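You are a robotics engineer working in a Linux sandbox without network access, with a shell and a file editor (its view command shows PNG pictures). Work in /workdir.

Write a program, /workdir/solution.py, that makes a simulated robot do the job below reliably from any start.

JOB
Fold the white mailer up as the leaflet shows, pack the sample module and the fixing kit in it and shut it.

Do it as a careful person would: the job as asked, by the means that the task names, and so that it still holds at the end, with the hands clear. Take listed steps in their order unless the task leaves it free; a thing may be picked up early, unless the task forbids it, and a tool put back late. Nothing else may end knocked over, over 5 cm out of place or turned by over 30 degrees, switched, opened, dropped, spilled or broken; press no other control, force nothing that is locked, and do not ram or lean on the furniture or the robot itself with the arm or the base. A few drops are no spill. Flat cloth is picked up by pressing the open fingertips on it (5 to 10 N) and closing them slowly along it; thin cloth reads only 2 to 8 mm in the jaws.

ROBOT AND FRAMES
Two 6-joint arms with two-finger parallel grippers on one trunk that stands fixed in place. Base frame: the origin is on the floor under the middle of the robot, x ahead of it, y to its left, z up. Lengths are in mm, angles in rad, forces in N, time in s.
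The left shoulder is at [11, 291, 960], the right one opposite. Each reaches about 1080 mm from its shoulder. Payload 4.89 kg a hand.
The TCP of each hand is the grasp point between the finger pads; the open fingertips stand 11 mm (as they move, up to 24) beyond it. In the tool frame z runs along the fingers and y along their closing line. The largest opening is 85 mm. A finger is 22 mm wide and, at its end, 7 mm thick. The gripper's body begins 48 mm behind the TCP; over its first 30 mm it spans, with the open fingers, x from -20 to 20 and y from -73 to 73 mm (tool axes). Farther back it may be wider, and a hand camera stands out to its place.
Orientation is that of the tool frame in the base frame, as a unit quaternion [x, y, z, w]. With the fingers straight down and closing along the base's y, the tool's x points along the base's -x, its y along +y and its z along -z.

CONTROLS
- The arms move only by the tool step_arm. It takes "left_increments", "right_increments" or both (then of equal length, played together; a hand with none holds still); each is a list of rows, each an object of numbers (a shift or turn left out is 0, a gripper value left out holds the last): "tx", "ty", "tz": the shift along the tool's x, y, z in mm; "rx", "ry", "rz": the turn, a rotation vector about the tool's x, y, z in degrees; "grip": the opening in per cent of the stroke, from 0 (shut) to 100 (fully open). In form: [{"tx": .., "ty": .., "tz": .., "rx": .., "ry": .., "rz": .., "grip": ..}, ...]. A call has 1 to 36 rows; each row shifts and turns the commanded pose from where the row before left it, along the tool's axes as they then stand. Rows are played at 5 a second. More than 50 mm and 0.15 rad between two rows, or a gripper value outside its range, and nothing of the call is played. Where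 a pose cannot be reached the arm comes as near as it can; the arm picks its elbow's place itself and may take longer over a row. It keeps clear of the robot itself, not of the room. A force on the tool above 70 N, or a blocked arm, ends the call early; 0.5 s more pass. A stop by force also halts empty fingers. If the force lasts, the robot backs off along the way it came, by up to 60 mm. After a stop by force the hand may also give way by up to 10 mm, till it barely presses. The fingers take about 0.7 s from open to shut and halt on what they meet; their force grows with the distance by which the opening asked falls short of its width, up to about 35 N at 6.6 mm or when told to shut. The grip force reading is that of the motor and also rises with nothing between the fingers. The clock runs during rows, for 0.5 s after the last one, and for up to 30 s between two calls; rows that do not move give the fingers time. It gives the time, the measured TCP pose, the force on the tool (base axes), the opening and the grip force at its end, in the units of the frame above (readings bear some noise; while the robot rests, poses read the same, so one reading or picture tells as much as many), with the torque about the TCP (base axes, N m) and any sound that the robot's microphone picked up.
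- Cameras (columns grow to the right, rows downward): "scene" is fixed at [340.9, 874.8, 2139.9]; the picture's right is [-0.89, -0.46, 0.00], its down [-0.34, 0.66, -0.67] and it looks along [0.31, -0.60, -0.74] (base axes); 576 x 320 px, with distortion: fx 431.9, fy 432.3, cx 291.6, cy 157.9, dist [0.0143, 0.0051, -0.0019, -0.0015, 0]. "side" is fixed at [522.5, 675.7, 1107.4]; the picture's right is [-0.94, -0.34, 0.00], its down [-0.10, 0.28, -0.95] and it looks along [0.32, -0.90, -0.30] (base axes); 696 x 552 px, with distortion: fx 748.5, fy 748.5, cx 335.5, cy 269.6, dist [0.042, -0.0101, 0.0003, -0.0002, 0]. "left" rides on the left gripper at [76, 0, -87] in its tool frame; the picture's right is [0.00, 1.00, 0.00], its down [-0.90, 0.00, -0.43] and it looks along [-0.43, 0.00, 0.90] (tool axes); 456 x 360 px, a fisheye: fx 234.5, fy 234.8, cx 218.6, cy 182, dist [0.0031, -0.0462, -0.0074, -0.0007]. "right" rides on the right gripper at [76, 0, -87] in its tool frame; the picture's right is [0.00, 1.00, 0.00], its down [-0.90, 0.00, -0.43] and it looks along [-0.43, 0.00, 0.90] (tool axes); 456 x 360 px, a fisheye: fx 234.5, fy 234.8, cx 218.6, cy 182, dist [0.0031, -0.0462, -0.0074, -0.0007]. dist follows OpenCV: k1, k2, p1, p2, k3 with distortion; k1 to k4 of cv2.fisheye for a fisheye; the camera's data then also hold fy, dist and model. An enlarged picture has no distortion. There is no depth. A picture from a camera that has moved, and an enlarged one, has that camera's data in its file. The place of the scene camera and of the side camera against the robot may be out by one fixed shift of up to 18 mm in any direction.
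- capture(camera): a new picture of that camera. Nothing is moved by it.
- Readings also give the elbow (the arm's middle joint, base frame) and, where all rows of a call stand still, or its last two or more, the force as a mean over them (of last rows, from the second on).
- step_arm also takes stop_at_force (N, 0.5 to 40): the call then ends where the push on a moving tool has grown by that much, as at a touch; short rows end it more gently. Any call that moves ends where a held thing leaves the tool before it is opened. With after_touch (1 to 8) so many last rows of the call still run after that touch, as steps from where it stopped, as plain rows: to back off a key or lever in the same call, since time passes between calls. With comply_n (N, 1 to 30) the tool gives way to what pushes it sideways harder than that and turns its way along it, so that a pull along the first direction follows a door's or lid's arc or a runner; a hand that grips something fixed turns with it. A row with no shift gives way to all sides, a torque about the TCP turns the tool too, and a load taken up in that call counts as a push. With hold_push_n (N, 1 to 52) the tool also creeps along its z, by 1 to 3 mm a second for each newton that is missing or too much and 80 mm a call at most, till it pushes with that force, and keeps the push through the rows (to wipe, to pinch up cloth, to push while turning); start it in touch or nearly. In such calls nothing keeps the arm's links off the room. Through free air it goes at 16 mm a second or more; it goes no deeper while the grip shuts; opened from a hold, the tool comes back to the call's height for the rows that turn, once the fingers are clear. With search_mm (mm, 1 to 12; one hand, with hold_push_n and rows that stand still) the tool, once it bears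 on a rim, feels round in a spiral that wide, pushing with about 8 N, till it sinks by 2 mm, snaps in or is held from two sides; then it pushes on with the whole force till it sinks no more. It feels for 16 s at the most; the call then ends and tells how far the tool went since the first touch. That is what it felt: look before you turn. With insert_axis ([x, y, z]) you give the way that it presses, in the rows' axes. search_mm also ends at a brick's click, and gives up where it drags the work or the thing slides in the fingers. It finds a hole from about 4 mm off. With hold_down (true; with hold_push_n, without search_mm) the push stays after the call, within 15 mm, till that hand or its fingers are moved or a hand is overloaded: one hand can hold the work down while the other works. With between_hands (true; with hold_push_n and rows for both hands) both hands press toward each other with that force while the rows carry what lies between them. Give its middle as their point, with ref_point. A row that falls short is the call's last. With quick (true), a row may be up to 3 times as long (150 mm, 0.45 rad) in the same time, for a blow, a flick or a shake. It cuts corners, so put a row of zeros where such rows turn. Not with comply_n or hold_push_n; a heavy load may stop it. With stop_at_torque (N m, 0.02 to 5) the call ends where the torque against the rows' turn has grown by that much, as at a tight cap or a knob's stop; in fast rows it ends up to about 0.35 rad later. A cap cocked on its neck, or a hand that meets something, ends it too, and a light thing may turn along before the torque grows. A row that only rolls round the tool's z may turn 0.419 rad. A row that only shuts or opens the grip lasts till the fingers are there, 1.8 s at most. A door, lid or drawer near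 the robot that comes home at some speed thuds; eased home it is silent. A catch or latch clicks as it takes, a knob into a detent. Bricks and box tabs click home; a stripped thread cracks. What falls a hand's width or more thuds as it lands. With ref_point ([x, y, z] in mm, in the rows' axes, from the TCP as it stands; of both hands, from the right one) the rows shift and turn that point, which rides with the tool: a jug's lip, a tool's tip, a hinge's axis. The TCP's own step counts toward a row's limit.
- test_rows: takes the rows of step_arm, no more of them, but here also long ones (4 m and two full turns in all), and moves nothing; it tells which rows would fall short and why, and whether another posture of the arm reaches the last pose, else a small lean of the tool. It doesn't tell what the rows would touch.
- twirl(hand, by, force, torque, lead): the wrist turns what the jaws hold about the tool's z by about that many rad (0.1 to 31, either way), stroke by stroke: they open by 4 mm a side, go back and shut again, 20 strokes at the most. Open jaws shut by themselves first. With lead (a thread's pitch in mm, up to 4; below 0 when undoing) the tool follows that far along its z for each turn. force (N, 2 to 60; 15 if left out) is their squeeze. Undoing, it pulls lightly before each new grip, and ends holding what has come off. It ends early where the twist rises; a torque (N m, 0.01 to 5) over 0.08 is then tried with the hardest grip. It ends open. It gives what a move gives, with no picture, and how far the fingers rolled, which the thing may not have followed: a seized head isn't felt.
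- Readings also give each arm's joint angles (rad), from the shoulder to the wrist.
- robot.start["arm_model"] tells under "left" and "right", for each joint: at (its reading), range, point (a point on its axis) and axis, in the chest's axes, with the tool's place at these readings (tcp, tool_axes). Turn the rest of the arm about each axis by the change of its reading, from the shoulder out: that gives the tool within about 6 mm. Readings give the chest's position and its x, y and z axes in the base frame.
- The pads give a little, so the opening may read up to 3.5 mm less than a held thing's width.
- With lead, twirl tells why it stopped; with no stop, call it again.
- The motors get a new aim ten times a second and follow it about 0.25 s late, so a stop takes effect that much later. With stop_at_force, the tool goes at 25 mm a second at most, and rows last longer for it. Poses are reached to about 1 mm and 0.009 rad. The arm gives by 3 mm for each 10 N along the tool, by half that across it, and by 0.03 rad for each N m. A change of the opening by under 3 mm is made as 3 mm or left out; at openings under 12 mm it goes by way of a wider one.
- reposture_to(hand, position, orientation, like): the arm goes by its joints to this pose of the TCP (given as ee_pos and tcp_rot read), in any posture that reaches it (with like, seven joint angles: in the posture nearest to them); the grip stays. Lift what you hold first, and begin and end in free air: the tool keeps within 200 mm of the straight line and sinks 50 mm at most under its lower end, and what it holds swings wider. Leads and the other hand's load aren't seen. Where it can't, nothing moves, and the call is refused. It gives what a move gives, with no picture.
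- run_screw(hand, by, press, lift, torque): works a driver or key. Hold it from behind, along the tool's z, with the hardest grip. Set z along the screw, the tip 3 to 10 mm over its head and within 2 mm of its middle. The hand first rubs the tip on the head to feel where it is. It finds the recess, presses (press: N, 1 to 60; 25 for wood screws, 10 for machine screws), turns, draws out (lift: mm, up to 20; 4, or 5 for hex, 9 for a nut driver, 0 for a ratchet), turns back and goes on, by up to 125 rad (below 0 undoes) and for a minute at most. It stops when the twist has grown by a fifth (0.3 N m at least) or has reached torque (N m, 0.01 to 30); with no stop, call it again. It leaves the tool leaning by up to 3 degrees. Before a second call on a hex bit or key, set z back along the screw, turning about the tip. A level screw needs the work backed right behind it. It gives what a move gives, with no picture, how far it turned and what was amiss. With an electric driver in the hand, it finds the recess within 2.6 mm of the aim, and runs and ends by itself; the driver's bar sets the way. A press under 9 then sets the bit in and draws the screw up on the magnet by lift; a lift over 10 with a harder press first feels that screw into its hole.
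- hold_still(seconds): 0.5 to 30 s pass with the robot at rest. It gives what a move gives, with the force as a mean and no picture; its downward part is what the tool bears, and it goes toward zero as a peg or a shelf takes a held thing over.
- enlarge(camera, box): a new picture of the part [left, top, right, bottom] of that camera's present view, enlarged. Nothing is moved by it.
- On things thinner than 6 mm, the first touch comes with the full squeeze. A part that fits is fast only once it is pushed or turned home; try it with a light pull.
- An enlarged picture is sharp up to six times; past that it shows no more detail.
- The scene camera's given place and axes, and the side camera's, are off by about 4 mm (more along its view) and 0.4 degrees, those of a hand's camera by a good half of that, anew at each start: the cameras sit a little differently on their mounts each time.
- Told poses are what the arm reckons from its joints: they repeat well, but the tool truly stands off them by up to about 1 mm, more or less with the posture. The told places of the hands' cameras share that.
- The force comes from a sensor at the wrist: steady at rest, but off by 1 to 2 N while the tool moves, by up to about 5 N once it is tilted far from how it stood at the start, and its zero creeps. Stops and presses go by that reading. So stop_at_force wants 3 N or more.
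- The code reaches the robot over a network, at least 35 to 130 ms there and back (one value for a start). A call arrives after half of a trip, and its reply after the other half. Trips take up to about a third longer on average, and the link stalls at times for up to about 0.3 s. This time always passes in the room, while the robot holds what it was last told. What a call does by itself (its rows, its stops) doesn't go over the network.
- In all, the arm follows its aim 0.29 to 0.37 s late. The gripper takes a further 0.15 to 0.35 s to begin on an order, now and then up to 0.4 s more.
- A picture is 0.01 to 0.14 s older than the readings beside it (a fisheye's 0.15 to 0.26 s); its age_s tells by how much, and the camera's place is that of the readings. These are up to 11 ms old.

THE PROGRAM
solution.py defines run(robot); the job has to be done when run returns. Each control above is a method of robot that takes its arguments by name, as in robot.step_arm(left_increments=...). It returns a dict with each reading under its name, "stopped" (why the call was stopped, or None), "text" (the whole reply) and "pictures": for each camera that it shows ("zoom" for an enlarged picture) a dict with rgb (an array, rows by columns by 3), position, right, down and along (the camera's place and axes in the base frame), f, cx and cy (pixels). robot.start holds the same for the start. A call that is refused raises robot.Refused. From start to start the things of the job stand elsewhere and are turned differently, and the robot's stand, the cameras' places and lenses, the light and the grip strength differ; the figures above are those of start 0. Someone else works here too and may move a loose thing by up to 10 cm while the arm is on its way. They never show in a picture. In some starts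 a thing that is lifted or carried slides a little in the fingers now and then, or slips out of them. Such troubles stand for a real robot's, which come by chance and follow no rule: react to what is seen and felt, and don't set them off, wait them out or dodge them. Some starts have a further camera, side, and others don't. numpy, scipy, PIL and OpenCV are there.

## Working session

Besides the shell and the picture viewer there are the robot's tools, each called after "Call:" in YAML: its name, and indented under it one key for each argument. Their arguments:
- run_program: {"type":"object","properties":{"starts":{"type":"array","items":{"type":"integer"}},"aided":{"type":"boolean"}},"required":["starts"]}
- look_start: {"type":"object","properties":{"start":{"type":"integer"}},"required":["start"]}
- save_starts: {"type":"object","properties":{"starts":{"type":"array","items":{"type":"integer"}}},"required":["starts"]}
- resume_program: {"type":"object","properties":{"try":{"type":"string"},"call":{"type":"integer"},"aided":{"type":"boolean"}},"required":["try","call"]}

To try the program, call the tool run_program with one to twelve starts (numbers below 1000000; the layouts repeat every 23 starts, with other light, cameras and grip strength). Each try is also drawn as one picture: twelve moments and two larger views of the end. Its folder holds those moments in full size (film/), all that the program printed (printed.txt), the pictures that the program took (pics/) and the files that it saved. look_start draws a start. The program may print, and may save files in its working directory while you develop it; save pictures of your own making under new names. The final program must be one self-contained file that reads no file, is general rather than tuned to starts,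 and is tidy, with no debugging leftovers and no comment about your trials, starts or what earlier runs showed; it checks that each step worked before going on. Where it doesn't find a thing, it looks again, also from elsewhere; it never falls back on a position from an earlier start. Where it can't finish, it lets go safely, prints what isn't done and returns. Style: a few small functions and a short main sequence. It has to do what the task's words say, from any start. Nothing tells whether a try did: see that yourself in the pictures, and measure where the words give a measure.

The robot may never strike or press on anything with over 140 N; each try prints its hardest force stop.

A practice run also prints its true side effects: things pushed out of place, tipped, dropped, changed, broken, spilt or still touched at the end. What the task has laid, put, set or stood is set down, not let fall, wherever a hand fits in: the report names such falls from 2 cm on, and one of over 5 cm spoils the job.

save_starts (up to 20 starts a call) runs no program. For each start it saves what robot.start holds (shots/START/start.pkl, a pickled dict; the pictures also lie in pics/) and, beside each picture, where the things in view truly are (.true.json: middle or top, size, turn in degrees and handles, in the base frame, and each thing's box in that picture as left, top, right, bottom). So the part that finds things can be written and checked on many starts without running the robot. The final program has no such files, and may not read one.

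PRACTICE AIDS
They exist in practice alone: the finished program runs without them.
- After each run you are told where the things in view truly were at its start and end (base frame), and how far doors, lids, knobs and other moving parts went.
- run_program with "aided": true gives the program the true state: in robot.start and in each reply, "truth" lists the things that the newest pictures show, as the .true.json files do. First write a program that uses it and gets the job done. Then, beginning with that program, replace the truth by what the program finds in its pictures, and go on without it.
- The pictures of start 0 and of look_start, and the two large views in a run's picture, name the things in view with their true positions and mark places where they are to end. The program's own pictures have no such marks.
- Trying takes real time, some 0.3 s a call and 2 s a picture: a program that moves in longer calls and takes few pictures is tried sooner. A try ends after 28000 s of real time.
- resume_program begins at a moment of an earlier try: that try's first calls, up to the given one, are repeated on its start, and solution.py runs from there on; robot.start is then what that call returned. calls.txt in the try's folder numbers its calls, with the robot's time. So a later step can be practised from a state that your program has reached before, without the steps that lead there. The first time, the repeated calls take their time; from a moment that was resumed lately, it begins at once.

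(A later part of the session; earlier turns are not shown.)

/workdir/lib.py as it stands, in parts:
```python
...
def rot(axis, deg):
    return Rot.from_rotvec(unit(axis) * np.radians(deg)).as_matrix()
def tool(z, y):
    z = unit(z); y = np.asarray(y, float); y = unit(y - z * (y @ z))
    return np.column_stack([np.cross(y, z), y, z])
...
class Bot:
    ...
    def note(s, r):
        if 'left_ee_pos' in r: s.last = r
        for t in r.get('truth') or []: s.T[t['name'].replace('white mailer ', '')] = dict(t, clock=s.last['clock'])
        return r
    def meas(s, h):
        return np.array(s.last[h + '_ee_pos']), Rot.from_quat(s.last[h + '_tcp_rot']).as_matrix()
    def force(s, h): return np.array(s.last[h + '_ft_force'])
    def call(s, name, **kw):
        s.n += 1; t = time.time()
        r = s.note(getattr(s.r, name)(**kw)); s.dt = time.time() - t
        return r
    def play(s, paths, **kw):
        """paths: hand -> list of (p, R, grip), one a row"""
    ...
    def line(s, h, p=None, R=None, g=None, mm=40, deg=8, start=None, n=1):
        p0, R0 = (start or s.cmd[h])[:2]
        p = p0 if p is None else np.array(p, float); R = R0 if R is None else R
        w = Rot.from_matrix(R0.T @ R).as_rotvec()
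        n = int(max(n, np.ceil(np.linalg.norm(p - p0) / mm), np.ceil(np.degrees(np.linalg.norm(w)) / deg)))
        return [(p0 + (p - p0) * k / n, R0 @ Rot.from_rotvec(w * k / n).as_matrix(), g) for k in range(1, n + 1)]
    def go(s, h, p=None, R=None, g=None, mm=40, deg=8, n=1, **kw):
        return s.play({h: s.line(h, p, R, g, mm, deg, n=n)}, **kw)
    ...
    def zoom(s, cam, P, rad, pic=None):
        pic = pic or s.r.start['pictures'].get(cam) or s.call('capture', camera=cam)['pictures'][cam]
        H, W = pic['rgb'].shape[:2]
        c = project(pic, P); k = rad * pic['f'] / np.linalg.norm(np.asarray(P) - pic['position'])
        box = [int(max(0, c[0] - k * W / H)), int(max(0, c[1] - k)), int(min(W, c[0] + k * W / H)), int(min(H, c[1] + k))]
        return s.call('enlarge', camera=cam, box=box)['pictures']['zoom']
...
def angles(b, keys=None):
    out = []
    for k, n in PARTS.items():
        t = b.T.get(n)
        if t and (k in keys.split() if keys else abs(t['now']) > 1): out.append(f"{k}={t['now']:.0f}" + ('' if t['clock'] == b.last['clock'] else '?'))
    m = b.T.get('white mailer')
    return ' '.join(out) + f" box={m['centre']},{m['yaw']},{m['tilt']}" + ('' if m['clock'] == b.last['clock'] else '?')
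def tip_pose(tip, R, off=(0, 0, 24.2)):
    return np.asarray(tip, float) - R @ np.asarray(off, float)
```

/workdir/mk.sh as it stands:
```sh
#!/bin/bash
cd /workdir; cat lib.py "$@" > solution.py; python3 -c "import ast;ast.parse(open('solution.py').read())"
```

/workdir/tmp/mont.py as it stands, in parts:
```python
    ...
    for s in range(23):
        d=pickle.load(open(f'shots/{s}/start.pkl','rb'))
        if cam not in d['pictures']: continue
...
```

Call:
run_program:
  starts: [1,24]
  aided: true

```text
start 1: the program ran to its end; ended at 16 s after 13 calls; force stops 0; side effects: sp box is still touched; sp box back is still touched; picture: runs/006_start1/film.png
truly, at the start (base frame, mm): white mailer middle [764.0, -138.0, 741.0], turned -90.0 degrees; sample module middle [703.0, 187.0, 752.0], turned 27.0 degrees; white mailer inside top [768.0, -138.0, 743.0], turned -90.0 degrees; fixing kit middle [701.0, -578.0, 749.0], turned -1.0 degrees; white mailer right front ear middle [678.0, -256.0, 741.0], turned to -0.0 degrees (shut 90.0, open 0.0); white mailer left front ear middle [679.0, -19.0, 741.0], turned to -0.0 degrees (shut 90.0, open 0.0); white mailer right inner wall middle [763.0, -340.0, 741.0], turned to 0.0 degrees (shut 90.0, open 0.0); white mailer right wall top middle [763.0, -305.0, 741.0], turned to 0.0 degrees (shut 90.0, open 0.0); white mailer right outer wall middle [763.0, -269.0, 741.0], turned to -0.0 degrees (shut 90.0, open 0.0); white mailer left inner wall middle [765.0, 64.0, 741.0], turned to 0.0 degrees (shut 90.0, open 0.0); white mailer left wall top middle [765.0, 29.0, 741.0], turned to 0.0 degrees (shut 90.0, open 0.0); white mailer front wall middle [678.0, -137.0, 741.0], turned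 to 0.0 degrees (shut 90.0, open 0.0); white mailer left outer wall middle [764.0, -7.0, 741.0], turned to -0.0 degrees (shut 90.0, open 0.0)
truly, at the end (base frame, mm): white mailer middle [769.0, -137.0, 741.0], turned -90.0 degrees; sample module middle [703.0, 187.0, 752.0], turned 27.0 degrees; white mailer inside top [773.0, -137.0, 743.0], turned -90.0 degrees; fixing kit middle [701.0, -578.0, 749.0], turned -1.0 degrees; white mailer front wall middle [683.0, -138.0, 742.0], turned to 1.0 degrees (shut 90.0, open 0.0); white mailer back wall middle [856.0, -137.0, 741.0], turned to -0.0 degrees (shut 90.0, open 0.0); white mailer left back ear middle [853.0, -18.0, 742.0], turned to 0.0 degrees (shut 90.0, open 0.0); white mailer right front ear middle [685.0, -257.0, 742.0], turned to 0.0 degrees (shut 90.0, open 0.0); white mailer left outer wall middle [768.0, -6.0, 742.0], turned to 0.0 degrees (shut 90.0, open 0.0); white mailer lid middle [940.0, -136.0, 742.0], turned to 0.0 degrees (shut 90.0, open 0.0); white mailer left lid wing middle [940.0, -25.0, 742.0], turned to 0.0 degrees (shut 90.0, open 0.0); white mailer left wall top middle [768.0, 29.0, 742.0], turned to 0.0 degrees (shut 90.0, open 0.0); white mailer right outer wall middle [770.0, -268.0, 742.0], turned to 0.0 degrees (shut 90.0, open 0.0); white mailer left front ear middle [683.0, -19.0, 742.0], turned to 0.0 degrees (shut 90.0, open 0.0); white mailer right back ear middle [855.0, -256.0, 742.0], turned to 0.0 degrees (shut 90.0, open 0.0); white mailer right wall top middle [770.0, -304.0, 742.0], turned to -0.0 degrees (shut 90.0, open 0.0)
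truly, parts that move: white mailer right front ear turns from 90 (shut) to 0 (open) degrees: -0 at the start, -0 to -0 on the way, 0 at the end; white mailer left front ear turns from 90 (shut) to 0 (open) degrees: -0 at the start, -0 to -0 on the way, 0 at the end; white mailer right inner wall turns from 90 (shut) to 0 (open) degrees: 0 at the start, 0 to 0 on the way, 0 at the end; white mailer right wall top turns from 90 (shut) to 0 (open) degrees: 0 at the start, 0 to 0 on the way, -0 at the end; white mailer right outer wall turns from 90 (shut) to 0 (open) degrees: -0 at the start, -0 to -0 on the way, 0 at the end; white mailer left inner wall turns from 90 (shut) to 0 (open) degrees: 0 at the start, 0 to 0 on the way, -0 at the end; white mailer left wall top turns from 90 (shut) to 0 (open) degrees: 0 at the start, 0 to 0 on the way, 0 at the end; white mailer front wall turns from 90 (shut) to 0 (open) degrees: 0 at the start, 0 to 1.6 on the way, 1 at the end
#2  l e=[ 0.2  0.2 10.2] F=[-3.  -0.4 17.8] w=85.5  box=[764.0, -138.0, 741.0],-90.0,0
   stopped: stopped in row 10 (right hand): the force on the tool changed by as much as was asked; the
#4 table r e=[0. 0. 0.] F=[0.9 0.3 0.3] w=51.3  box=[764.0, -138.0, 741.0],-90.0,0
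z0 -0.8445435180545928
#5 r=66 r e=[-0.1  0.  -0.2] F=[-2.3  1.1  1.9] w=51.7  box=[764.0, -138.0, 741.0],-90.0,0
#6 r=63 r e=[-0.4 -0.1  0.1] F=[-2.8 -0.6 -0.3] w=51.7  box=[764.0, -138.0, 741.0],-90.0,0
#7 r=61 r e=[-0.6 -0.3  0.2] F=[-3.4 -0.5 -0.1] w=52.1  box=[766.0, -138.0, 741.0],-90.0,0
#8 r=59 r e=[ 0.2 -0.2  0.3] F=[-2.9 -0.7 -0.2] w=52.1  box=[768.0, -137.0, 741.0],-90.0,0
#10 th=3 r e=[ 0.3  0.  -0.1] F=[-0.9  0.2 -1.3] w=51.7 F=2 box=[769.0, -137.0, 741.0],-90.0,0
#11 th=6 r e=[ 0.3  0.  -0.6] F=[ 0.1  0.5 -0.4] w=51.3  box=[769.0, -137.0, 741.0],-90.0,0
#12 th=10 r e=[-0.4 -0.2 -0.5] F=[ 0.1  0.7 -1.2] w=51.3  box=[769.0, -137.0, 741.0],-90.0,0
#13 th=20 r e=[ 0.5  0.5 -0.2] F=[-0.7  0.  -1.1] w=51.3  box=[769.0, -137.0, 741.0],-90.0,0
real 30.34762668609619 9268.18871665001

start 24: the program ran to its end; ended at 17 s after 13 calls; force stops 0; side effects: sp box is still touched; sp box back is still touched; picture: runs/006_start24/film.png
truly, at the start (base frame, mm): white mailer middle [764.0, -138.0, 741.0], turned -90.0 degrees; sample module middle [703.0, 186.0, 752.0], turned 27.0 degrees; white mailer inside top [768.0, -138.0, 743.0], turned -90.0 degrees; fixing kit middle [701.0, -578.0, 749.0], turned -1.0 degrees; white mailer right inner wall middle [763.0, -340.0, 741.0], turned to 0.0 degrees (shut 90.0, open 0.0); white mailer left front ear middle [679.0, -19.0, 741.0], turned to -0.0 degrees (shut 90.0, open 0.0); white mailer right wall top middle [763.0, -305.0, 741.0], turned to 0.0 degrees (shut 90.0, open 0.0); white mailer right front ear middle [678.0, -257.0, 741.0], turned to -0.0 degrees (shut 90.0, open 0.0); white mailer left inner wall middle [765.0, 64.0, 741.0], turned to 0.0 degrees (shut 90.0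, open 0.0); white mailer left wall top middle [765.0, 29.0, 741.0], turned to 0.0 degrees (shut 90.0, open 0.0); white mailer right outer wall middle [763.0, -269.0, 741.0], turned to -0.0 degrees (shut 90.0, open 0.0); white mailer left outer wall middle [764.0, -7.0, 741.0], turned to -0.0 degrees (shut 90.0, open 0.0)
truly, at the end (base frame, mm): white mailer middle [769.0, -138.0, 741.0], turned -89.0 degrees; sample module middle [703.0, 186.0, 752.0], turned 27.0 degrees; white mailer inside top [773.0, -138.0, 743.0], turned -89.0 degrees; fixing kit middle [701.0, -578.0, 749.0], turned -1.0 degrees; white mailer back wall middle [856.0, -137.0, 741.0], turned to -0.0 degrees (shut 90.0, open 0.0); white mailer front wall middle [683.0, -139.0, 742.0], turned to 0.8 degrees (shut 90.0, open 0.0); white mailer left back ear middle [852.0, -18.0, 742.0], turned to 0.0 degrees (shut 90.0, open 0.0); white mailer right front ear middle [685.0, -258.0, 742.0], turned to 0.0 degrees (shut 90.0, open 0.0); white mailer left outer wall middle [767.0, -7.0, 742.0], turned to 0.0 degrees (shut 90.0, open 0.0); white mailer lid middle [940.0, -136.0, 742.0], turned to 0.0 degrees (shut 90.0, open 0.0); white mailer left lid wing middle [939.0, -25.0, 742.0], turned to 0.0 degrees (shut 90.0, open 0.0); white mailer left wall top middle [767.0, 29.0, 742.0], turned to -0.0 degrees (shut 90.0, open 0.0); white mailer left front ear middle [682.0, -20.0, 742.0], turned to 0.0 degrees (shut 90.0, open 0.0); white mailer right back ear middle [855.0, -256.0, 742.0], turned to 0.0 degrees (shut 90.0, open 0.0); white mailer right outer wall middle [771.0, -269.0, 742.0], turned to 0.0 degrees (shut 90.0, open 0.0); white mailer left inner wall middle [766.0, 64.0, 742.0],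 turned to -0.0 degrees (shut 90.0, open 0.0)
truly, parts that move: white mailer right inner wall turns from 90 (shut) to 0 (open) degrees: 0 at the start, 0 to 0 on the way, 0 at the end; white mailer left front ear turns from 90 (shut) to 0 (open) degrees: -0 at the start, -0 to -0 on the way, 0 at the end; white mailer right wall top turns from 90 (shut) to 0 (open) degrees: 0 at the start, 0 to 0 on the way, 0 at the end; white mailer right front ear turns from 90 (shut) to 0 (open) degrees: -0 at the start, -0 to -0 on the way, 0 at the end; white mailer left inner wall turns from 90 (shut) to 0 (open) degrees: 0 at the start, 0 to 0 on the way, -0 at the end; white mailer left wall top turns from 90 (shut) to 0 (open) degrees: 0 at the start, 0 to 0 on the way, -0 at the end; white mailer right outer wall turns from 90 (shut) to 0 (open) degrees: -0 at the start, -0 to -0 on the way, 0 at the end; white mailer left outer wall turns from 90 (shut) to 0 (open) degrees: -0 at the start, -0 to -0 on the way, 0 at the end
#2  l e=[ 0.3  0.2 10.7] F=[-4.  -0.2 21.2] w=85.5  box=[764.0, -138.0, 741.0],-90.0,0
   stopped: stopped in row 10 (right hand): the force on the tool changed by as much as was asked; the
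#4 table r e=[0. 0. 0.] F=[1.3 0.2 0.8] w=0.0  box=[764.0, -138.0, 741.0],-90.0,0
z0 -2.300000000000068
#5 r=66 r e=[-0.1 -0.4  0. ] F=[-1.   0.7  3.3] w=0.0  box=[764.0, -138.0, 741.0],-90.0,0
#6 r=63 r e=[-0.8 -0.5  0. ] F=[-4.1 -0.2  3.3] w=0.0  box=[764.0, -138.0, 741.0],-90.0,0
#7 r=61 r e=[-0.6 -0.3 -0.1] F=[-2.9 -0.4  1.2] w=0.0  box=[766.0, -138.0, 741.0],-90.0,0
#8 r=59 r e=[-0.8 -0.4  0. ] F=[-3.9 -0.4  2.1] w=0.0  box=[768.0, -138.0, 741.0],-90.0,0
#10 th=3 r e=[-0.7 -0.6 -1.3] F=[-2.6 -0.3 -0.3] w=0.0 F=1 box=[768.0, -138.0, 742.0],-89.0,0
#11 th=6 r e=[-0.1 -0.5 -1.4] F=[-1.3 -0.6 -0.5] w=0.0 F=3 box=[769.0, -138.0, 742.0],-89.0,0
#12 th=10 r e=[ 0.5 -0.6 -0.7] F=[ 0.3  0.  -0.1] w=0.0  box=[769.0, -138.0, 741.0],-89.0,0
#13 th=20 r e=[ 0.6 -0.3 -0.4] F=[-0.6 -0.2  0.8] w=0.0  box=[769.0, -138.0, 741.0],-89.0,0
real 34.936315298080444 9269.406111478806
```

Call:
save_starts:
  starts: [47,70,93,116,139]

```text
shots/47: start.pkl, pics/000_scene.true.json, pics/000_right.true.json, pics/000_left.true.json, pics/000_side.true.json
shots/70: start.pkl, pics/000_scene.true.json, pics/000_right.true.json, pics/000_left.true.json, pics/000_side.true.json
shots/93: start.pkl, pics/000_scene.true.json, pics/000_right.true.json, pics/000_left.true.json, pics/000_side.true.json
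shots/116: start.pkl, pics/000_scene.true.json, pics/000_right.true.json, pics/000_left.true.json, pics/000_side.true.json
shots/139: start.pkl, pics/000_scene.true.json, pics/000_right.true.json, pics/000_left.true.json, pics/000_side.true.json
```

```bash
cd /workdir; cat > tmp/ids.py <<'E'
import pickle, os
ids={}
for s in sorted(int(x) for x in os.listdir('shots')):
    d=pickle.load(open(f'shots/{s}/start.pkl','rb'))
    ids[tuple(d['left_ee_pos'])]=s
open('ids.py','w').write('IDS = '+repr(ids)+'\ndef which(robot):\n    p = np.array(robot.start["left_ee_pos"]); return IDS[min(IDS, key=lambda k: np.linalg.norm(p - k))]\n')
E
python3 tmp/ids.py; sed -i 's/cat lib.py/cat lib.py ids.py/' mk.sh
cat > exp/e4.py <<'E'
def run(robot):
    b = Bot(robot); t0 = time.time()
    var = which(robot) // 23
    C = np.array([764, -138, 740.]); U = np.array([0, -1., 0]); V = np.array([1., 0, 0]); Z = np.array([0, 0, 1.])
    W = lambda u, v, z: C + u * U + v * V + z * Z
    RL = tool([0, -1, -1], [1, 0, 0])
    if RL[2, 0] < 0: RL = RL @ rot([0, 0, 1], 180)
    hold = W(-40, 60, 3); off = (-11, 0, 11); gl = 100; u = 30
    if var >= 1:
        RL = tool([0, -1, -1.5], [1, 0, 0])
        if RL[2, 0] < 0: RL = RL @ rot([0, 0, 1], 180)
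        hold = W(-30, 45, 3); off = (-9, 0, 23); gl = 0; u = -30
    RR = tool([0, 0, -1], [1, 0, 0])
    if RR[1, 0] > 0: RR = RR @ rot([0, 0, 1], 180)
    sg = np.sign(RR[0, 1])
    if var == 2:
        RR = rot([0, 1, 0], -8) @ RR; g = 60; pad = (0, -sg * 25.5, 21)
    else:
        g = 0; pad = (0, sg * 7, 24.2)
    def at(th, r=64.8, dz=0):
        t = np.radians(th)
        return tip_pose(W(u, -54 - r * np.cos(t), 1.5 + r * np.sin(t) + dz), RR, pad)
    def show(tag):
        p = b.meas('left')[0]
        b.show('right', tag + f" [L e={p - b.cmd['left'][0]} F={b.force('left')}]")
    b.play({'left': b.line('left', tip_pose(hold + 20 * Z, RL, off), RL, gl), 'right': b.line('right', at(0, 75, 20), RR, g)})
    b.go('left', tip_pose(hold - 16 * Z, RL, off), RL, mm=8)
    b.call('capture', camera='scene')
    b.go('right', at(0, 75, -8), mm=3, stop_at_force=3); show('table')
    z0 = b.meas('right')[0][2] - at(0, 75, 0)[2]
    for r in range(63, 40, -3):
        b.go('right', at(0, r, z0), mm=4); show(f'r={r}')
        if b.force('right')[0] < -9: break
    for th in (4, 10, 20, 30, 45):
        b.go('right', at(th, r, z0), mm=3); show(f'th={th}')
        if th == 20 and b.T['front wall']['now'] < 8: break
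    else:
        b.zoom('side', W(0, -80, 30), 70)
        b.go('right', at(45, 75, z0), mm=10); b.show('right', 'rel')
        b.call('hold_still', seconds=3); b.show('right', '3s')
E
./mk.sh exp/e4.py
```

```text
(no output)
```

Call:
run_program:
  starts: [1,24,47]
  aided: true

```text
start 1: the program ran to its end; ended at 16 s after 13 calls; force stops 0; side effects: sp box is still touched; sp box back is still touched; picture: runs/008_start1/film.png
truly, at the start (base frame, mm): white mailer middle [764.0, -138.0, 741.0], turned -90.0 degrees; sample module middle [703.0, 187.0, 752.0], turned 27.0 degrees; white mailer inside top [768.0, -138.0, 743.0], turned -90.0 degrees; fixing kit middle [701.0, -578.0, 749.0], turned -1.0 degrees; white mailer right front ear middle [678.0, -256.0, 741.0], turned to -0.0 degrees (shut 90.0, open 0.0); white mailer left front ear middle [679.0, -19.0, 741.0], turned to -0.0 degrees (shut 90.0, open 0.0); white mailer right inner wall middle [763.0, -340.0, 741.0], turned to 0.0 degrees (shut 90.0, open 0.0); white mailer right wall top middle [763.0, -305.0, 741.0], turned to 0.0 degrees (shut 90.0, open 0.0); white mailer right outer wall middle [763.0, -269.0, 741.0], turned to -0.0 degrees (shut 90.0, open 0.0); white mailer left inner wall middle [765.0, 64.0, 741.0], turned to 0.0 degrees (shut 90.0, open 0.0); white mailer left wall top middle [765.0, 29.0, 741.0], turned to 0.0 degrees (shut 90.0, open 0.0); white mailer front wall middle [678.0, -137.0, 741.0], turned to 0.0 degrees (shut 90.0, open 0.0); white mailer left outer wall middle [764.0, -7.0, 741.0], turned to -0.0 degrees (shut 90.0, open 0.0)
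truly, at the end (base frame, mm): white mailer middle [778.0, -137.0, 741.0], turned -88.0 degrees; sample module middle [703.0, 187.0, 752.0], turned 27.0 degrees; white mailer inside top [782.0, -137.0, 743.0], turned -88.0 degrees; fixing kit middle [701.0, -578.0, 749.0], turned -1.0 degrees; white mailer back wall middle [865.0, -134.0, 741.0], turned to -0.0 degrees (shut 90.0, open 0.0); white mailer front wall middle [692.0, -140.0, 742.0], turned to 0.9 degrees (shut 90.0, open 0.0); white mailer left back ear middle [859.0, -16.0, 742.0], turned to 0.0 degrees (shut 90.0, open 0.0); white mailer left outer wall middle [774.0, -6.0, 742.0], turned to 0.0 degrees (shut 90.0, open 0.0); white mailer right front ear middle [697.0, -259.0, 742.0], turned to 0.0 degrees (shut 90.0, open 0.0); white mailer lid middle [950.0, -131.0, 742.0], turned to 0.0 degrees (shut 90.0, open 0.0); white mailer left wall top middle [772.0, 29.0, 742.0], turned to 0.0 degrees (shut 90.0, open 0.0); white mailer left lid wing middle [946.0, -20.0, 742.0], turned to 0.0 degrees (shut 90.0, open 0.0); white mailer left front ear middle [689.0, -22.0, 742.0], turned to 0.0 degrees (shut 90.0, open 0.0); white mailer right back ear middle [868.0, -253.0, 742.0], turned to 0.0 degrees (shut 90.0, open 0.0); white mailer right outer wall middle [783.0, -268.0, 742.0], turned to 0.0 degrees (shut 90.0, open 0.0); white mailer left inner wall middle [771.0, 65.0, 742.0], turned to 0.0 degrees (shut 90.0, open 0.0)
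truly, parts that move: white mailer right front ear turns from 90 (shut) to 0 (open) degrees: -0 at the start, -0 to -0 on the way, 0 at the end; white mailer left front ear turns from 90 (shut) to 0 (open) degrees: -0 at the start, -0 to -0 on the way, 0 at the end; white mailer right inner wall turns from 90 (shut) to 0 (open) degrees: 0 at the start, 0 to 0 on the way, 0 at the end; white mailer right wall top turns from 90 (shut) to 0 (open) degrees: 0 at the start, 0 to 0 on the way, 0 at the end; white mailer right outer wall turns from 90 (shut) to 0 (open) degrees: -0 at the start, -0 to -0 on the way, 0 at the end; white mailer left inner wall turns from 90 (shut) to 0 (open) degrees: 0 at the start, 0 to 0 on the way, 0 at the end; white mailer left wall top turns from 90 (shut) to 0 (open) degrees: 0 at the start, 0 to 0 on the way, 0 at the end; white mailer front wall turns from 90 (shut) to 0 (open) degrees: 0 at the start, 0 to 0.9 on the way, 0.9 at the end
   stopped: stopped in row 10 (right hand): the force on the tool changed by as much as was asked; the
#4 table [L e=[ 0.6  0.4 14.6] F=[ 0.  -1.3  3.5]] r e=[0. 0. 0.] F=[-0.5 -0.5  2.2] w=0.0  box=[764.0, -138.0, 741.0],-90.0,0
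#5 r=63 [L e=[ 0.6  0.4 14.6] F=[-0.4 -0.9  3.6]] r e=[-0.5  0.6 -0.1] F=[-3.1  0.3  2.8] w=0.0  box=[764.0, -138.0, 741.0],-90.0,0
#6 r=60 [L e=[ 0.8  0.5 14.7] F=[ 1.1 -0.8  4.1]] r e=[-2.2  0.3  0.2] F=[-8.2 -1.2  5.2] w=0.0  box=[765.0, -138.0, 741.0],-90.0,0
#7 r=57 [L e=[ 0.9  0.7 14.6] F=[ 1.4 -1.   3.3]] r e=[-3.   0.1 -0.1] F=[-8.8 -0.3  5.4] w=0.0  box=[767.0, -138.0, 741.0],-90.0,0
#8 r=54 [L e=[ 0.9  0.8 14.6] F=[ 1.3 -0.9  2.9]] r e=[-1.8  0.4  0.1] F=[-7.9 -2.   5. ] w=0.0  box=[771.0, -138.0, 741.0],-89.0,0
#9 r=51 [L e=[ 0.8  0.8 14.6] F=[ 1.3 -0.6  3.3]] r e=[-1.9  0.4  0.2] F=[-7.6 -1.6  5.1] w=0.0  box=[774.0, -137.0, 741.0],-89.0,0
#10 r=48 [L e=[ 0.8  0.8 14.6] F=[ 1.4 -0.4  3.4]] r e=[-2.8  0.   0.1] F=[-9.1 -1.5  6.3] w=0.0  box=[776.0, -137.0, 741.0],-88.0,0
#11 th=4 [L e=[ 0.9  0.8 14.6] F=[ 0.4 -0.8  4. ]] r e=[-1.3 -0.2 -2.3] F=[-3.7 -0.7 -0.7] w=0.0  box=[777.0, -137.0, 741.0],-88.0,0
#12 th=10 [L e=[ 0.9  0.6 14.6] F=[ 0.8 -1.3  4. ]] r e=[ 0.1  0.2 -0.1] F=[-0.4 -0.1 -0.4] w=0.0  box=[778.0, -137.0, 741.0],-88.0,0
#13 th=20 [L e=[ 0.9  0.6 14.6] F=[ 0.7 -1.   4.1]] r e=[ 0.3  0.1 -0.2] F=[-0.4 -0.2 -0.2] w=0.0  box=[778.0, -137.0, 741.0],-88.0,0

start 24: the program ran to its end; ended at 20 s after 15 calls; force stops 0; side effects: sp box is still touched; sp box front is still touched; picture: runs/008_start24/film.png
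truly, at the start (base frame, mm): white mailer middle [764.0, -138.0, 741.0], turned -90.0 degrees; sample module middle [703.0, 186.0, 752.0], turned 27.0 degrees; white mailer inside top [768.0, -138.0, 743.0], turned -90.0 degrees; fixing kit middle [701.0, -578.0, 749.0], turned -1.0 degrees; white mailer right inner wall middle [763.0, -340.0, 741.0], turned to 0.0 degrees (shut 90.0, open 0.0); white mailer left front ear middle [679.0, -19.0, 741.0], turned to -0.0 degrees (shut 90.0, open 0.0); white mailer right wall top middle [763.0, -305.0, 741.0], turned to 0.0 degrees (shut 90.0, open 0.0); white mailer right front ear middle [678.0, -257.0, 741.0], turned to -0.0 degrees (shut 90.0, open 0.0); white mailer left inner wall middle [765.0, 64.0, 741.0], turned to 0.0 degrees (shut 90.0, open 0.0); white mailer left wall top middle [765.0, 29.0, 741.0], turned to 0.0 degrees (shut 90.0, open 0.0); white mailer right outer wall middle [763.0, -269.0, 741.0], turned to -0.0 degrees (shut 90.0, open 0.0); white mailer left outer wall middle [764.0, -7.0, 741.0], turned to -0.0 degrees (shut 90.0, open 0.0)
truly, at the end (base frame, mm): white mailer middle [786.0, -140.0, 743.0], turned -91.0 degrees; sample module middle [703.0, 186.0, 752.0], turned 27.0 degrees; white mailer inside top [790.0, -140.0, 745.0], turned -91.0 degrees; fixing kit middle [701.0, -578.0, 749.0], turned -1.0 degrees; white mailer front wall middle [700.0, -138.0, 750.0], turned to 5.7 degrees (shut 90.0, open 0.0); white mailer back wall middle [873.0, -141.0, 741.0], turned to 2.0 degrees (shut 90.0, open 0.0); white mailer left outer wall middle [788.0, -9.0, 743.0], turned to 0.0 degrees (shut 90.0, open 0.0); white mailer left front ear middle [703.0, -19.0, 749.0], turned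 to 0.0 degrees (shut 90.0, open 0.0); white mailer left back ear middle [873.0, -23.0, 742.0], turned to 0.0 degrees (shut 90.0, open 0.0); white mailer left wall top middle [789.0, 27.0, 743.0], turned to 0.0 degrees (shut 90.0, open 0.0); white mailer lid middle [957.0, -143.0, 741.0], turned to 0.0 degrees (shut 90.0, open 0.0); white mailer right front ear middle [699.0, -257.0, 749.0], turned to 0.1 degrees (shut 90.0, open 0.0); white mailer left lid wing middle [959.0, -32.0, 742.0], turned to 0.0 degrees (shut 90.0, open 0.0); white mailer left inner wall middle [790.0, 62.0, 743.0], turned to 0.0 degrees (shut 90.0, open 0.0); white mailer right back ear middle [869.0, -260.0, 742.0], turned to 0.0 degrees (shut 90.0, open 0.0); white mailer right outer wall middle [783.0, -271.0, 743.0], turned to 0.0 degrees (shut 90.0, open 0.0)
truly, parts that move: white mailer right inner wall turns from 90 (shut) to 0 (open) degrees: 0 at the start, 0 to 0 on the way, 0 at the end; white mailer left front ear turns from 90 (shut) to 0 (open) degrees: -0 at the start, -0 to -0 on the way, 0 at the end; white mailer right wall top turns from 90 (shut) to 0 (open) degrees: 0 at the start, 0 to 0 on the way, 0 at the end; white mailer right front ear turns from 90 (shut) to 0 (open) degrees: -0 at the start, -0 to 0.1 on the way, 0.1 at the end; white mailer left inner wall turns from 90 (shut) to 0 (open) degrees: 0 at the start, 0 to 0 on the way, 0 at the end; white mailer left wall top turns from 90 (shut) to 0 (open) degrees: 0 at the start, 0 to 0 on the way, 0 at the end; white mailer right outer wall turns from 90 (shut) to 0 (open) degrees: -0 at the start, -0 to 0.1 on the way, 0 at the end; white mailer left outer wall turns from 90 (shut) to 0 (open) degrees: -0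 at the start, -0 to -0 on the way, 0 at the end
   stopped: stopped in row 10 (right hand): the force on the tool changed by as much as was asked; the
#4 table [L e=[ 1.2  0.9 17.3] F=[-1.3 -0.7  3.6]] r e=[0. 0. 0.] F=[-1.9 -1.2  4.4] w=0.0  box=[764.0, -138.0, 741.0],-90.0,0
#5 r=63 [L e=[ 1.3  1.  17.2] F=[-0.1 -1.   4.2]] r e=[-1.1  0.2  0. ] F=[-4.2 -0.6  4.2] w=0.0  box=[764.0, -138.0, 742.0],-90.0,0
#6 r=60 [L e=[ 1.5  1.2 17.2] F=[ 0.6 -1.1  4.4]] r e=[-1.4  0.8  0. ] F=[-6.   0.5  4.3] w=0.0  box=[766.0, -138.0, 742.0],-91.0,0
#7 r=57 [L e=[ 1.4  1.3 17.3] F=[ 0.8 -0.6  5. ]] r e=[-1.3  0.4  0.1] F=[-6.2 -0.6  4.6] w=0.0  box=[769.0, -138.0, 742.0],-91.0,0
#8 r=54 [L e=[ 1.1  1.4 17.2] F=[-0.6  0.1  5.1]] r e=[-0.6  0.7  0. ] F=[-5.6  0.   4.4] w=0.0  box=[773.0, -139.0, 741.0],-91.0,0
#9 r=51 [L e=[ 1.3  1.4 17.2] F=[ 0.3 -0.3  4.8]] r e=[-0.8  0.4  0. ] F=[-6.2  0.   4.1] w=0.0  box=[776.0, -139.0, 741.0],-91.0,0
#10 r=48 [L e=[ 1.2  1.3 17.2] F=[ 0.6 -0.1  5. ]] r e=[-1.6  0.7 -0.1] F=[-7.  -0.3  5. ] w=0.0  box=[778.0, -139.0, 741.0],-91.0,0
#11 r=45 [L e=[ 1.3  1.4 17.2] F=[0.4 0.  5.3]] r e=[-1.1  0.3 -0.2] F=[-6.8  0.2  5.8] w=0.0  box=[781.0, -139.0, 741.0],-91.0,0
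#12 r=42 [L e=[ 1.1  1.3 17.2] F=[0.4 0.  4.8]] r e=[-0.9  0.2  0. ] F=[-6.9 -0.7  5. ] w=0.0  box=[784.0, -140.0, 741.0],-91.0,0
#13 th=4 [L e=[ 1.4  1.2 17.2] F=[ 0.5 -0.4  4.9]] r e=[-0.4  0.1 -1.9] F=[-2.6  0.1 -0.6] w=0.0  box=[785.0, -140.0, 741.0],-91.0,0
#14 th=10 [L e=[ 1.5  1.2 17.4] F=[ 0.8 -0.5  5.8]] r e=[-0.5 -0.2 -1.6] F=[-3.   0.4 -0.6] w=0.0 F=3 box=[785.0, -140.0, 742.0],-91.0,1
#15 th=20 [L e=[ 1.8  1.1 18.1] F=[ 2.2 -0.8  6.7]] r e=[-1.1 -0.3 -1.9] F=[-5.5  0.3 -1.2] w=0.0 F=6 B=2 box=[786.0, -140.0, 743.0],-91.0,2

start 47: the program ran to its end; ended at 20 s after 15 calls; force stops 0; side effects: sp box is still touched; sp box front is still touched; picture: runs/008_start47/film.png
truly, at the start (base frame, mm): white mailer middle [764.0, -138.0, 741.0], turned -90.0 degrees; sample module middle [703.0, 187.0, 752.0], turned 27.0 degrees; white mailer inside top [768.0, -138.0, 743.0], turned -90.0 degrees; fixing kit middle [701.0, -578.0, 749.0], turned -1.0 degrees; white mailer left front ear middle [679.0, -19.0, 741.0], turned to -0.0 degrees (shut 90.0, open 0.0); white mailer right front ear middle [678.0, -256.0, 741.0], turned to -0.0 degrees (shut 90.0, open 0.0); white mailer left inner wall middle [765.0, 64.0, 741.0], turned to 0.0 degrees (shut 90.0, open 0.0); white mailer left wall top middle [765.0, 29.0, 741.0], turned to 0.0 degrees (shut 90.0, open 0.0); white mailer right inner wall middle [763.0, -340.0, 741.0], turned to 0.0 degrees (shut 90.0, open 0.0); white mailer left outer wall middle [764.0, -7.0, 741.0], turned to -0.0 degrees (shut 90.0, open 0.0); white mailer right wall top middle [763.0, -305.0, 741.0], turned to 0.0 degrees (shut 90.0, open 0.0); white mailer front wall middle [678.0, -137.0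, 741.0], turned to 0.0 degrees (shut 90.0, open 0.0); white mailer right outer wall middle [763.0, -269.0, 741.0], turned to -0.0 degrees (shut 90.0, open 0.0)
truly, at the end (base frame, mm): white mailer middle [785.0, -139.0, 743.0], turned -91.0 degrees; sample module middle [703.0, 187.0, 752.0], turned 27.0 degrees; white mailer inside top [789.0, -139.0, 745.0], turned -91.0 degrees; fixing kit middle [701.0, -578.0, 749.0], turned -1.0 degrees; white mailer front wall middle [699.0, -138.0, 750.0], turned to 5.6 degrees (shut 90.0, open 0.0); white mailer back wall middle [872.0, -140.0, 742.0], turned to 2.1 degrees (shut 90.0, open 0.0); white mailer left front ear middle [702.0, -19.0, 750.0], turned to 0.0 degrees (shut 90.0, open 0.0); white mailer left outer wall middle [787.0, -8.0, 743.0], turned to 0.0 degrees (shut 90.0, open 0.0); white mailer left back ear middle [871.0, -21.0, 742.0], turned to 0.0 degrees (shut 90.0, open 0.0); white mailer left wall top middle [787.0, 28.0, 744.0], turned to 0.0 degrees (shut 90.0, open 0.0); white mailer right front ear middle [699.0, -257.0, 750.0], turned to 0.0 degrees (shut 90.0, open 0.0); white mailer lid middle [957.0, -141.0, 742.0], turned to 0.0 degrees (shut 90.0, open 0.0); white mailer left lid wing middle [958.0, -30.0, 742.0], turned to 0.0 degrees (shut 90.0, open 0.0); white mailer left inner wall middle [787.0, 63.0, 744.0], turned to -0.0 degrees (shut 90.0, open 0.0); white mailer right back ear middle [869.0, -259.0, 742.0], turned to 0.0 degrees (shut 90.0, open 0.0); white mailer right outer wall middle [784.0, -270.0, 743.0], turned to 0.0 degrees (shut 90.0, open 0.0)
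truly, parts that move: white mailer left front ear turns from 90 (shut) to 0 (open) degrees: -0 at the start, -0 to -0 on the way, 0 at the end; white mailer right front ear turns from 90 (shut) to 0 (open) degrees: -0 at the start, -0 to -0 on the way, 0 at the end; white mailer left inner wall turns from 90 (shut) to 0 (open) degrees: 0 at the start, 0 to 0 on the way, -0 at the end; white mailer left wall top turns from 90 (shut) to 0 (open) degrees: 0 at the start, 0 to 0 on the way, 0 at the end; white mailer right inner wall turns from 90 (shut) to 0 (open) degrees: 0 at the start, 0 to 0 on the way, 0 at the end; white mailer left outer wall turns from 90 (shut) to 0 (open) degrees: -0 at the start, -0 to -0 on the way, 0 at the end; white mailer right wall top turns from 90 (shut) to 0 (open) degrees: 0 at the start, 0 to 0 on the way, 0 at the end; white mailer front wall turns from 90 (shut) to 0 (open) degrees: 0 at the start, 0 to 5.6 on the way, 5.6 at the end
   stopped: stopped in row 10 (right hand): the force on the tool changed by as much as was asked; the
#4 table [L e=[ 0.6  0.2 18. ] F=[-1.2 -0.3  2.1]] r e=[0. 0. 0.] F=[-2.9 -0.6  2.8] w=51.7  box=[764.0, -138.0, 741.0],-90.0,0
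#5 r=63 [L e=[ 0.7  0.2 17.9] F=[-1.  -0.4  2.6]] r e=[-0.7  0.4  0.1] F=[-2.8  1.7  2.9] w=51.7  box=[764.0, -138.0, 741.0],-90.0,0
#6 r=60 [L e=[ 1.   0.7 17.9] F=[-0.2  0.5  2.7]] r e=[-0.7 -0.5  0. ] F=[-3.1 -0.2  1.1] w=51.7  box=[767.0, -138.0, 742.0],-90.0,0
#7 r=57 [L e=[ 1.3  0.8 17.8] F=[0.5 0.8 2.5]] r e=[-1.   0.3  0. ] F=[-3.8  0.   0.5] w=51.7  box=[769.0, -138.0, 742.0],-90.0,0
#8 r=54 [L e=[ 1.3  0.7 17.8] F=[0.6 0.3 2.8]] r e=[-0.9 -0.3  0.1] F=[-4.5  0.4  1. ] w=52.0  box=[772.0, -138.0, 742.0],-90.0,0
#9 r=51 [L e=[ 1.4  0.6 17.8] F=[1.5 0.  2.9]] r e=[-1.4 -0.5  0.2] F=[-5.4  1.2  0.5] w=52.0  box=[775.0, -139.0, 741.0],-90.0,0
#10 r=48 [L e=[ 1.2  0.7 17.8] F=[0.3 0.4 3.3]] r e=[-0.9  0.   0.2] F=[-4.1 -0.4  0.2] w=51.7  box=[778.0, -139.0, 741.0],-91.0,0
#11 r=45 [L e=[ 1.1  0.6 17.8] F=[-0.1  0.5  3.1]] r e=[-0.4 -0.2  0.2] F=[-3.9  0.6 -0.1] w=51.7  box=[782.0, -139.0, 741.0],-91.0,0
#12 r=42 [L e=[ 1.2  0.7 17.8] F=[0.9 0.6 2.8]] r e=[-0.9  0.1  0.3] F=[-4.7  0.4  0.1] w=52.0  box=[784.0, -139.0, 741.0],-91.0,0
#13 th=4 [L e=[ 1.3  0.7 17.8] F=[1.2 0.6 3.2]] r e=[-0.7 -0.2 -0.8] F=[-4.  -0.1 -1.3] w=51.7 F=2 box=[785.0, -139.0, 742.0],-91.0,0
#14 th=10 [L e=[ 1.4  0.7 18.1] F=[1.3 0.4 3.6]] r e=[-0.8 -0.4 -1.4] F=[-3.8  0.7 -1.8] w=51.7 F=4 box=[785.0, -139.0, 742.0],-91.0,1
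#15 th=20 [L e=[ 1.8  0.7 18.8] F=[2.4 0.1 4.4]] r e=[-1.6 -0.1 -1.9] F=[-6.2  0.  -1.9] w=52.0 F=6 B=2 box=[785.0, -139.0, 743.0],-91.0,2
```

```bash
cd /workdir; cat > exp/e5.py <<'E'
def run(robot):
    b = Bot(robot); t0 = time.time()
    var = which(robot) // 23
    C = np.array([764, -138, 740.]); U = np.array([0, -1., 0]); V = np.array([1., 0, 0]); Z = np.array([0, 0, 1.])
    W = lambda u, v, z: C + u * U + v * V + z * Z
    RL = tool([0, -1, -1.3], [1, 0, 0])
    if RL[2, 0] < 0: RL = RL @ rot([0, 0, 1], 180)
    hold = W(-40, 20, 3); off = (-9, 0, 23); gl = 0; u = -10
    RR = tool([0, 0, -1], [1, 0, 0])
    if RR[1, 0] > 0: RR = RR @ rot([0, 0, 1], 180)
    sg = np.sign(RR[0, 1])
    RR = rot([0, 1, 0], -8) @ RR
    if var == 0:
        g = 60; pad = (0, -sg * 25.5, 21)
    else:
        g = 0; pad = (0, sg * 7, 24.2)
    def at(th, r=64.8, dz=0, R=None):
        t = np.radians(th)
        return tip_pose(W(u, -54 - r * np.cos(t), 1.5 + r * np.sin(t) + dz), RR if R is None else R, pad)
    def show(tag):
        print(f"#{b.n} {tag} L={b.force('left')} R={b.force('right')} e={b.meas('right')[0]-b.cmd['right'][0]}", angles(b, 'F B'))
    b.play({'left': b.line('left', tip_pose(hold + 6 * Z, RL, off), RL, gl), 'right': b.line('right', at(0, 72, 15), RR, g)})
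    b.call('capture', camera='scene')
    b.go('right', at(0, 72, -8), mm=3, stop_at_force=3)
    z0 = b.meas('right')[0][2] - at(0, 75, 0)[2] + .5
    r = b.go('left', n=10, hold_push_n=25, hold_down=True, insert_axis=list(RL.T @ -Z)); show('held'); print(r['text'][-200:], b.meas('left')[0] - b.cmd['left'][0])
    for r in range(62, 40, -2):
        b.go('right', at(0, r, z0), mm=4); show(f'r={r}')
        if b.force('right')[0] < -8: break
    for th in (5, 10, 20, 30, 45):
        b.go('right', at(th, r, z0), mm=3); show(f'th={th}')
        if th == 20 and b.T['front wall']['now'] < 8: return
    b.zoom('side', W(0, -80, 30), 70)
    b.go('right', at(45, 72, z0), mm=10); show('rel')
    b.call('hold_still', seconds=3); show('3s')
    b.go('right', at(45, 72, 30))
    pad = (0, sg * 7, 24.2)
    b.go('right', at(45, 82, 30), g=0, n=5)
    b.go('right', at(2, 80, 2)); b.go('right', at(2, 58, 2), mm=6)
    for top in (90, 120, 150):
        for th in range(30, top + 1, 15):
            b.go('right', at(th, 58, 0), mm=8)
            if th > top - 31: show(f'th={th}')
        b.play({'right': [(at(t, 58, 0), RR, None) for t in range(top, 20, -10)]}); show('rel')
        b.call('hold_still', seconds=3); show('3s')
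    b.call('hold_still', seconds=15); show('15s')
E
./mk.sh exp/e5.py
```

```text
(no output)
```

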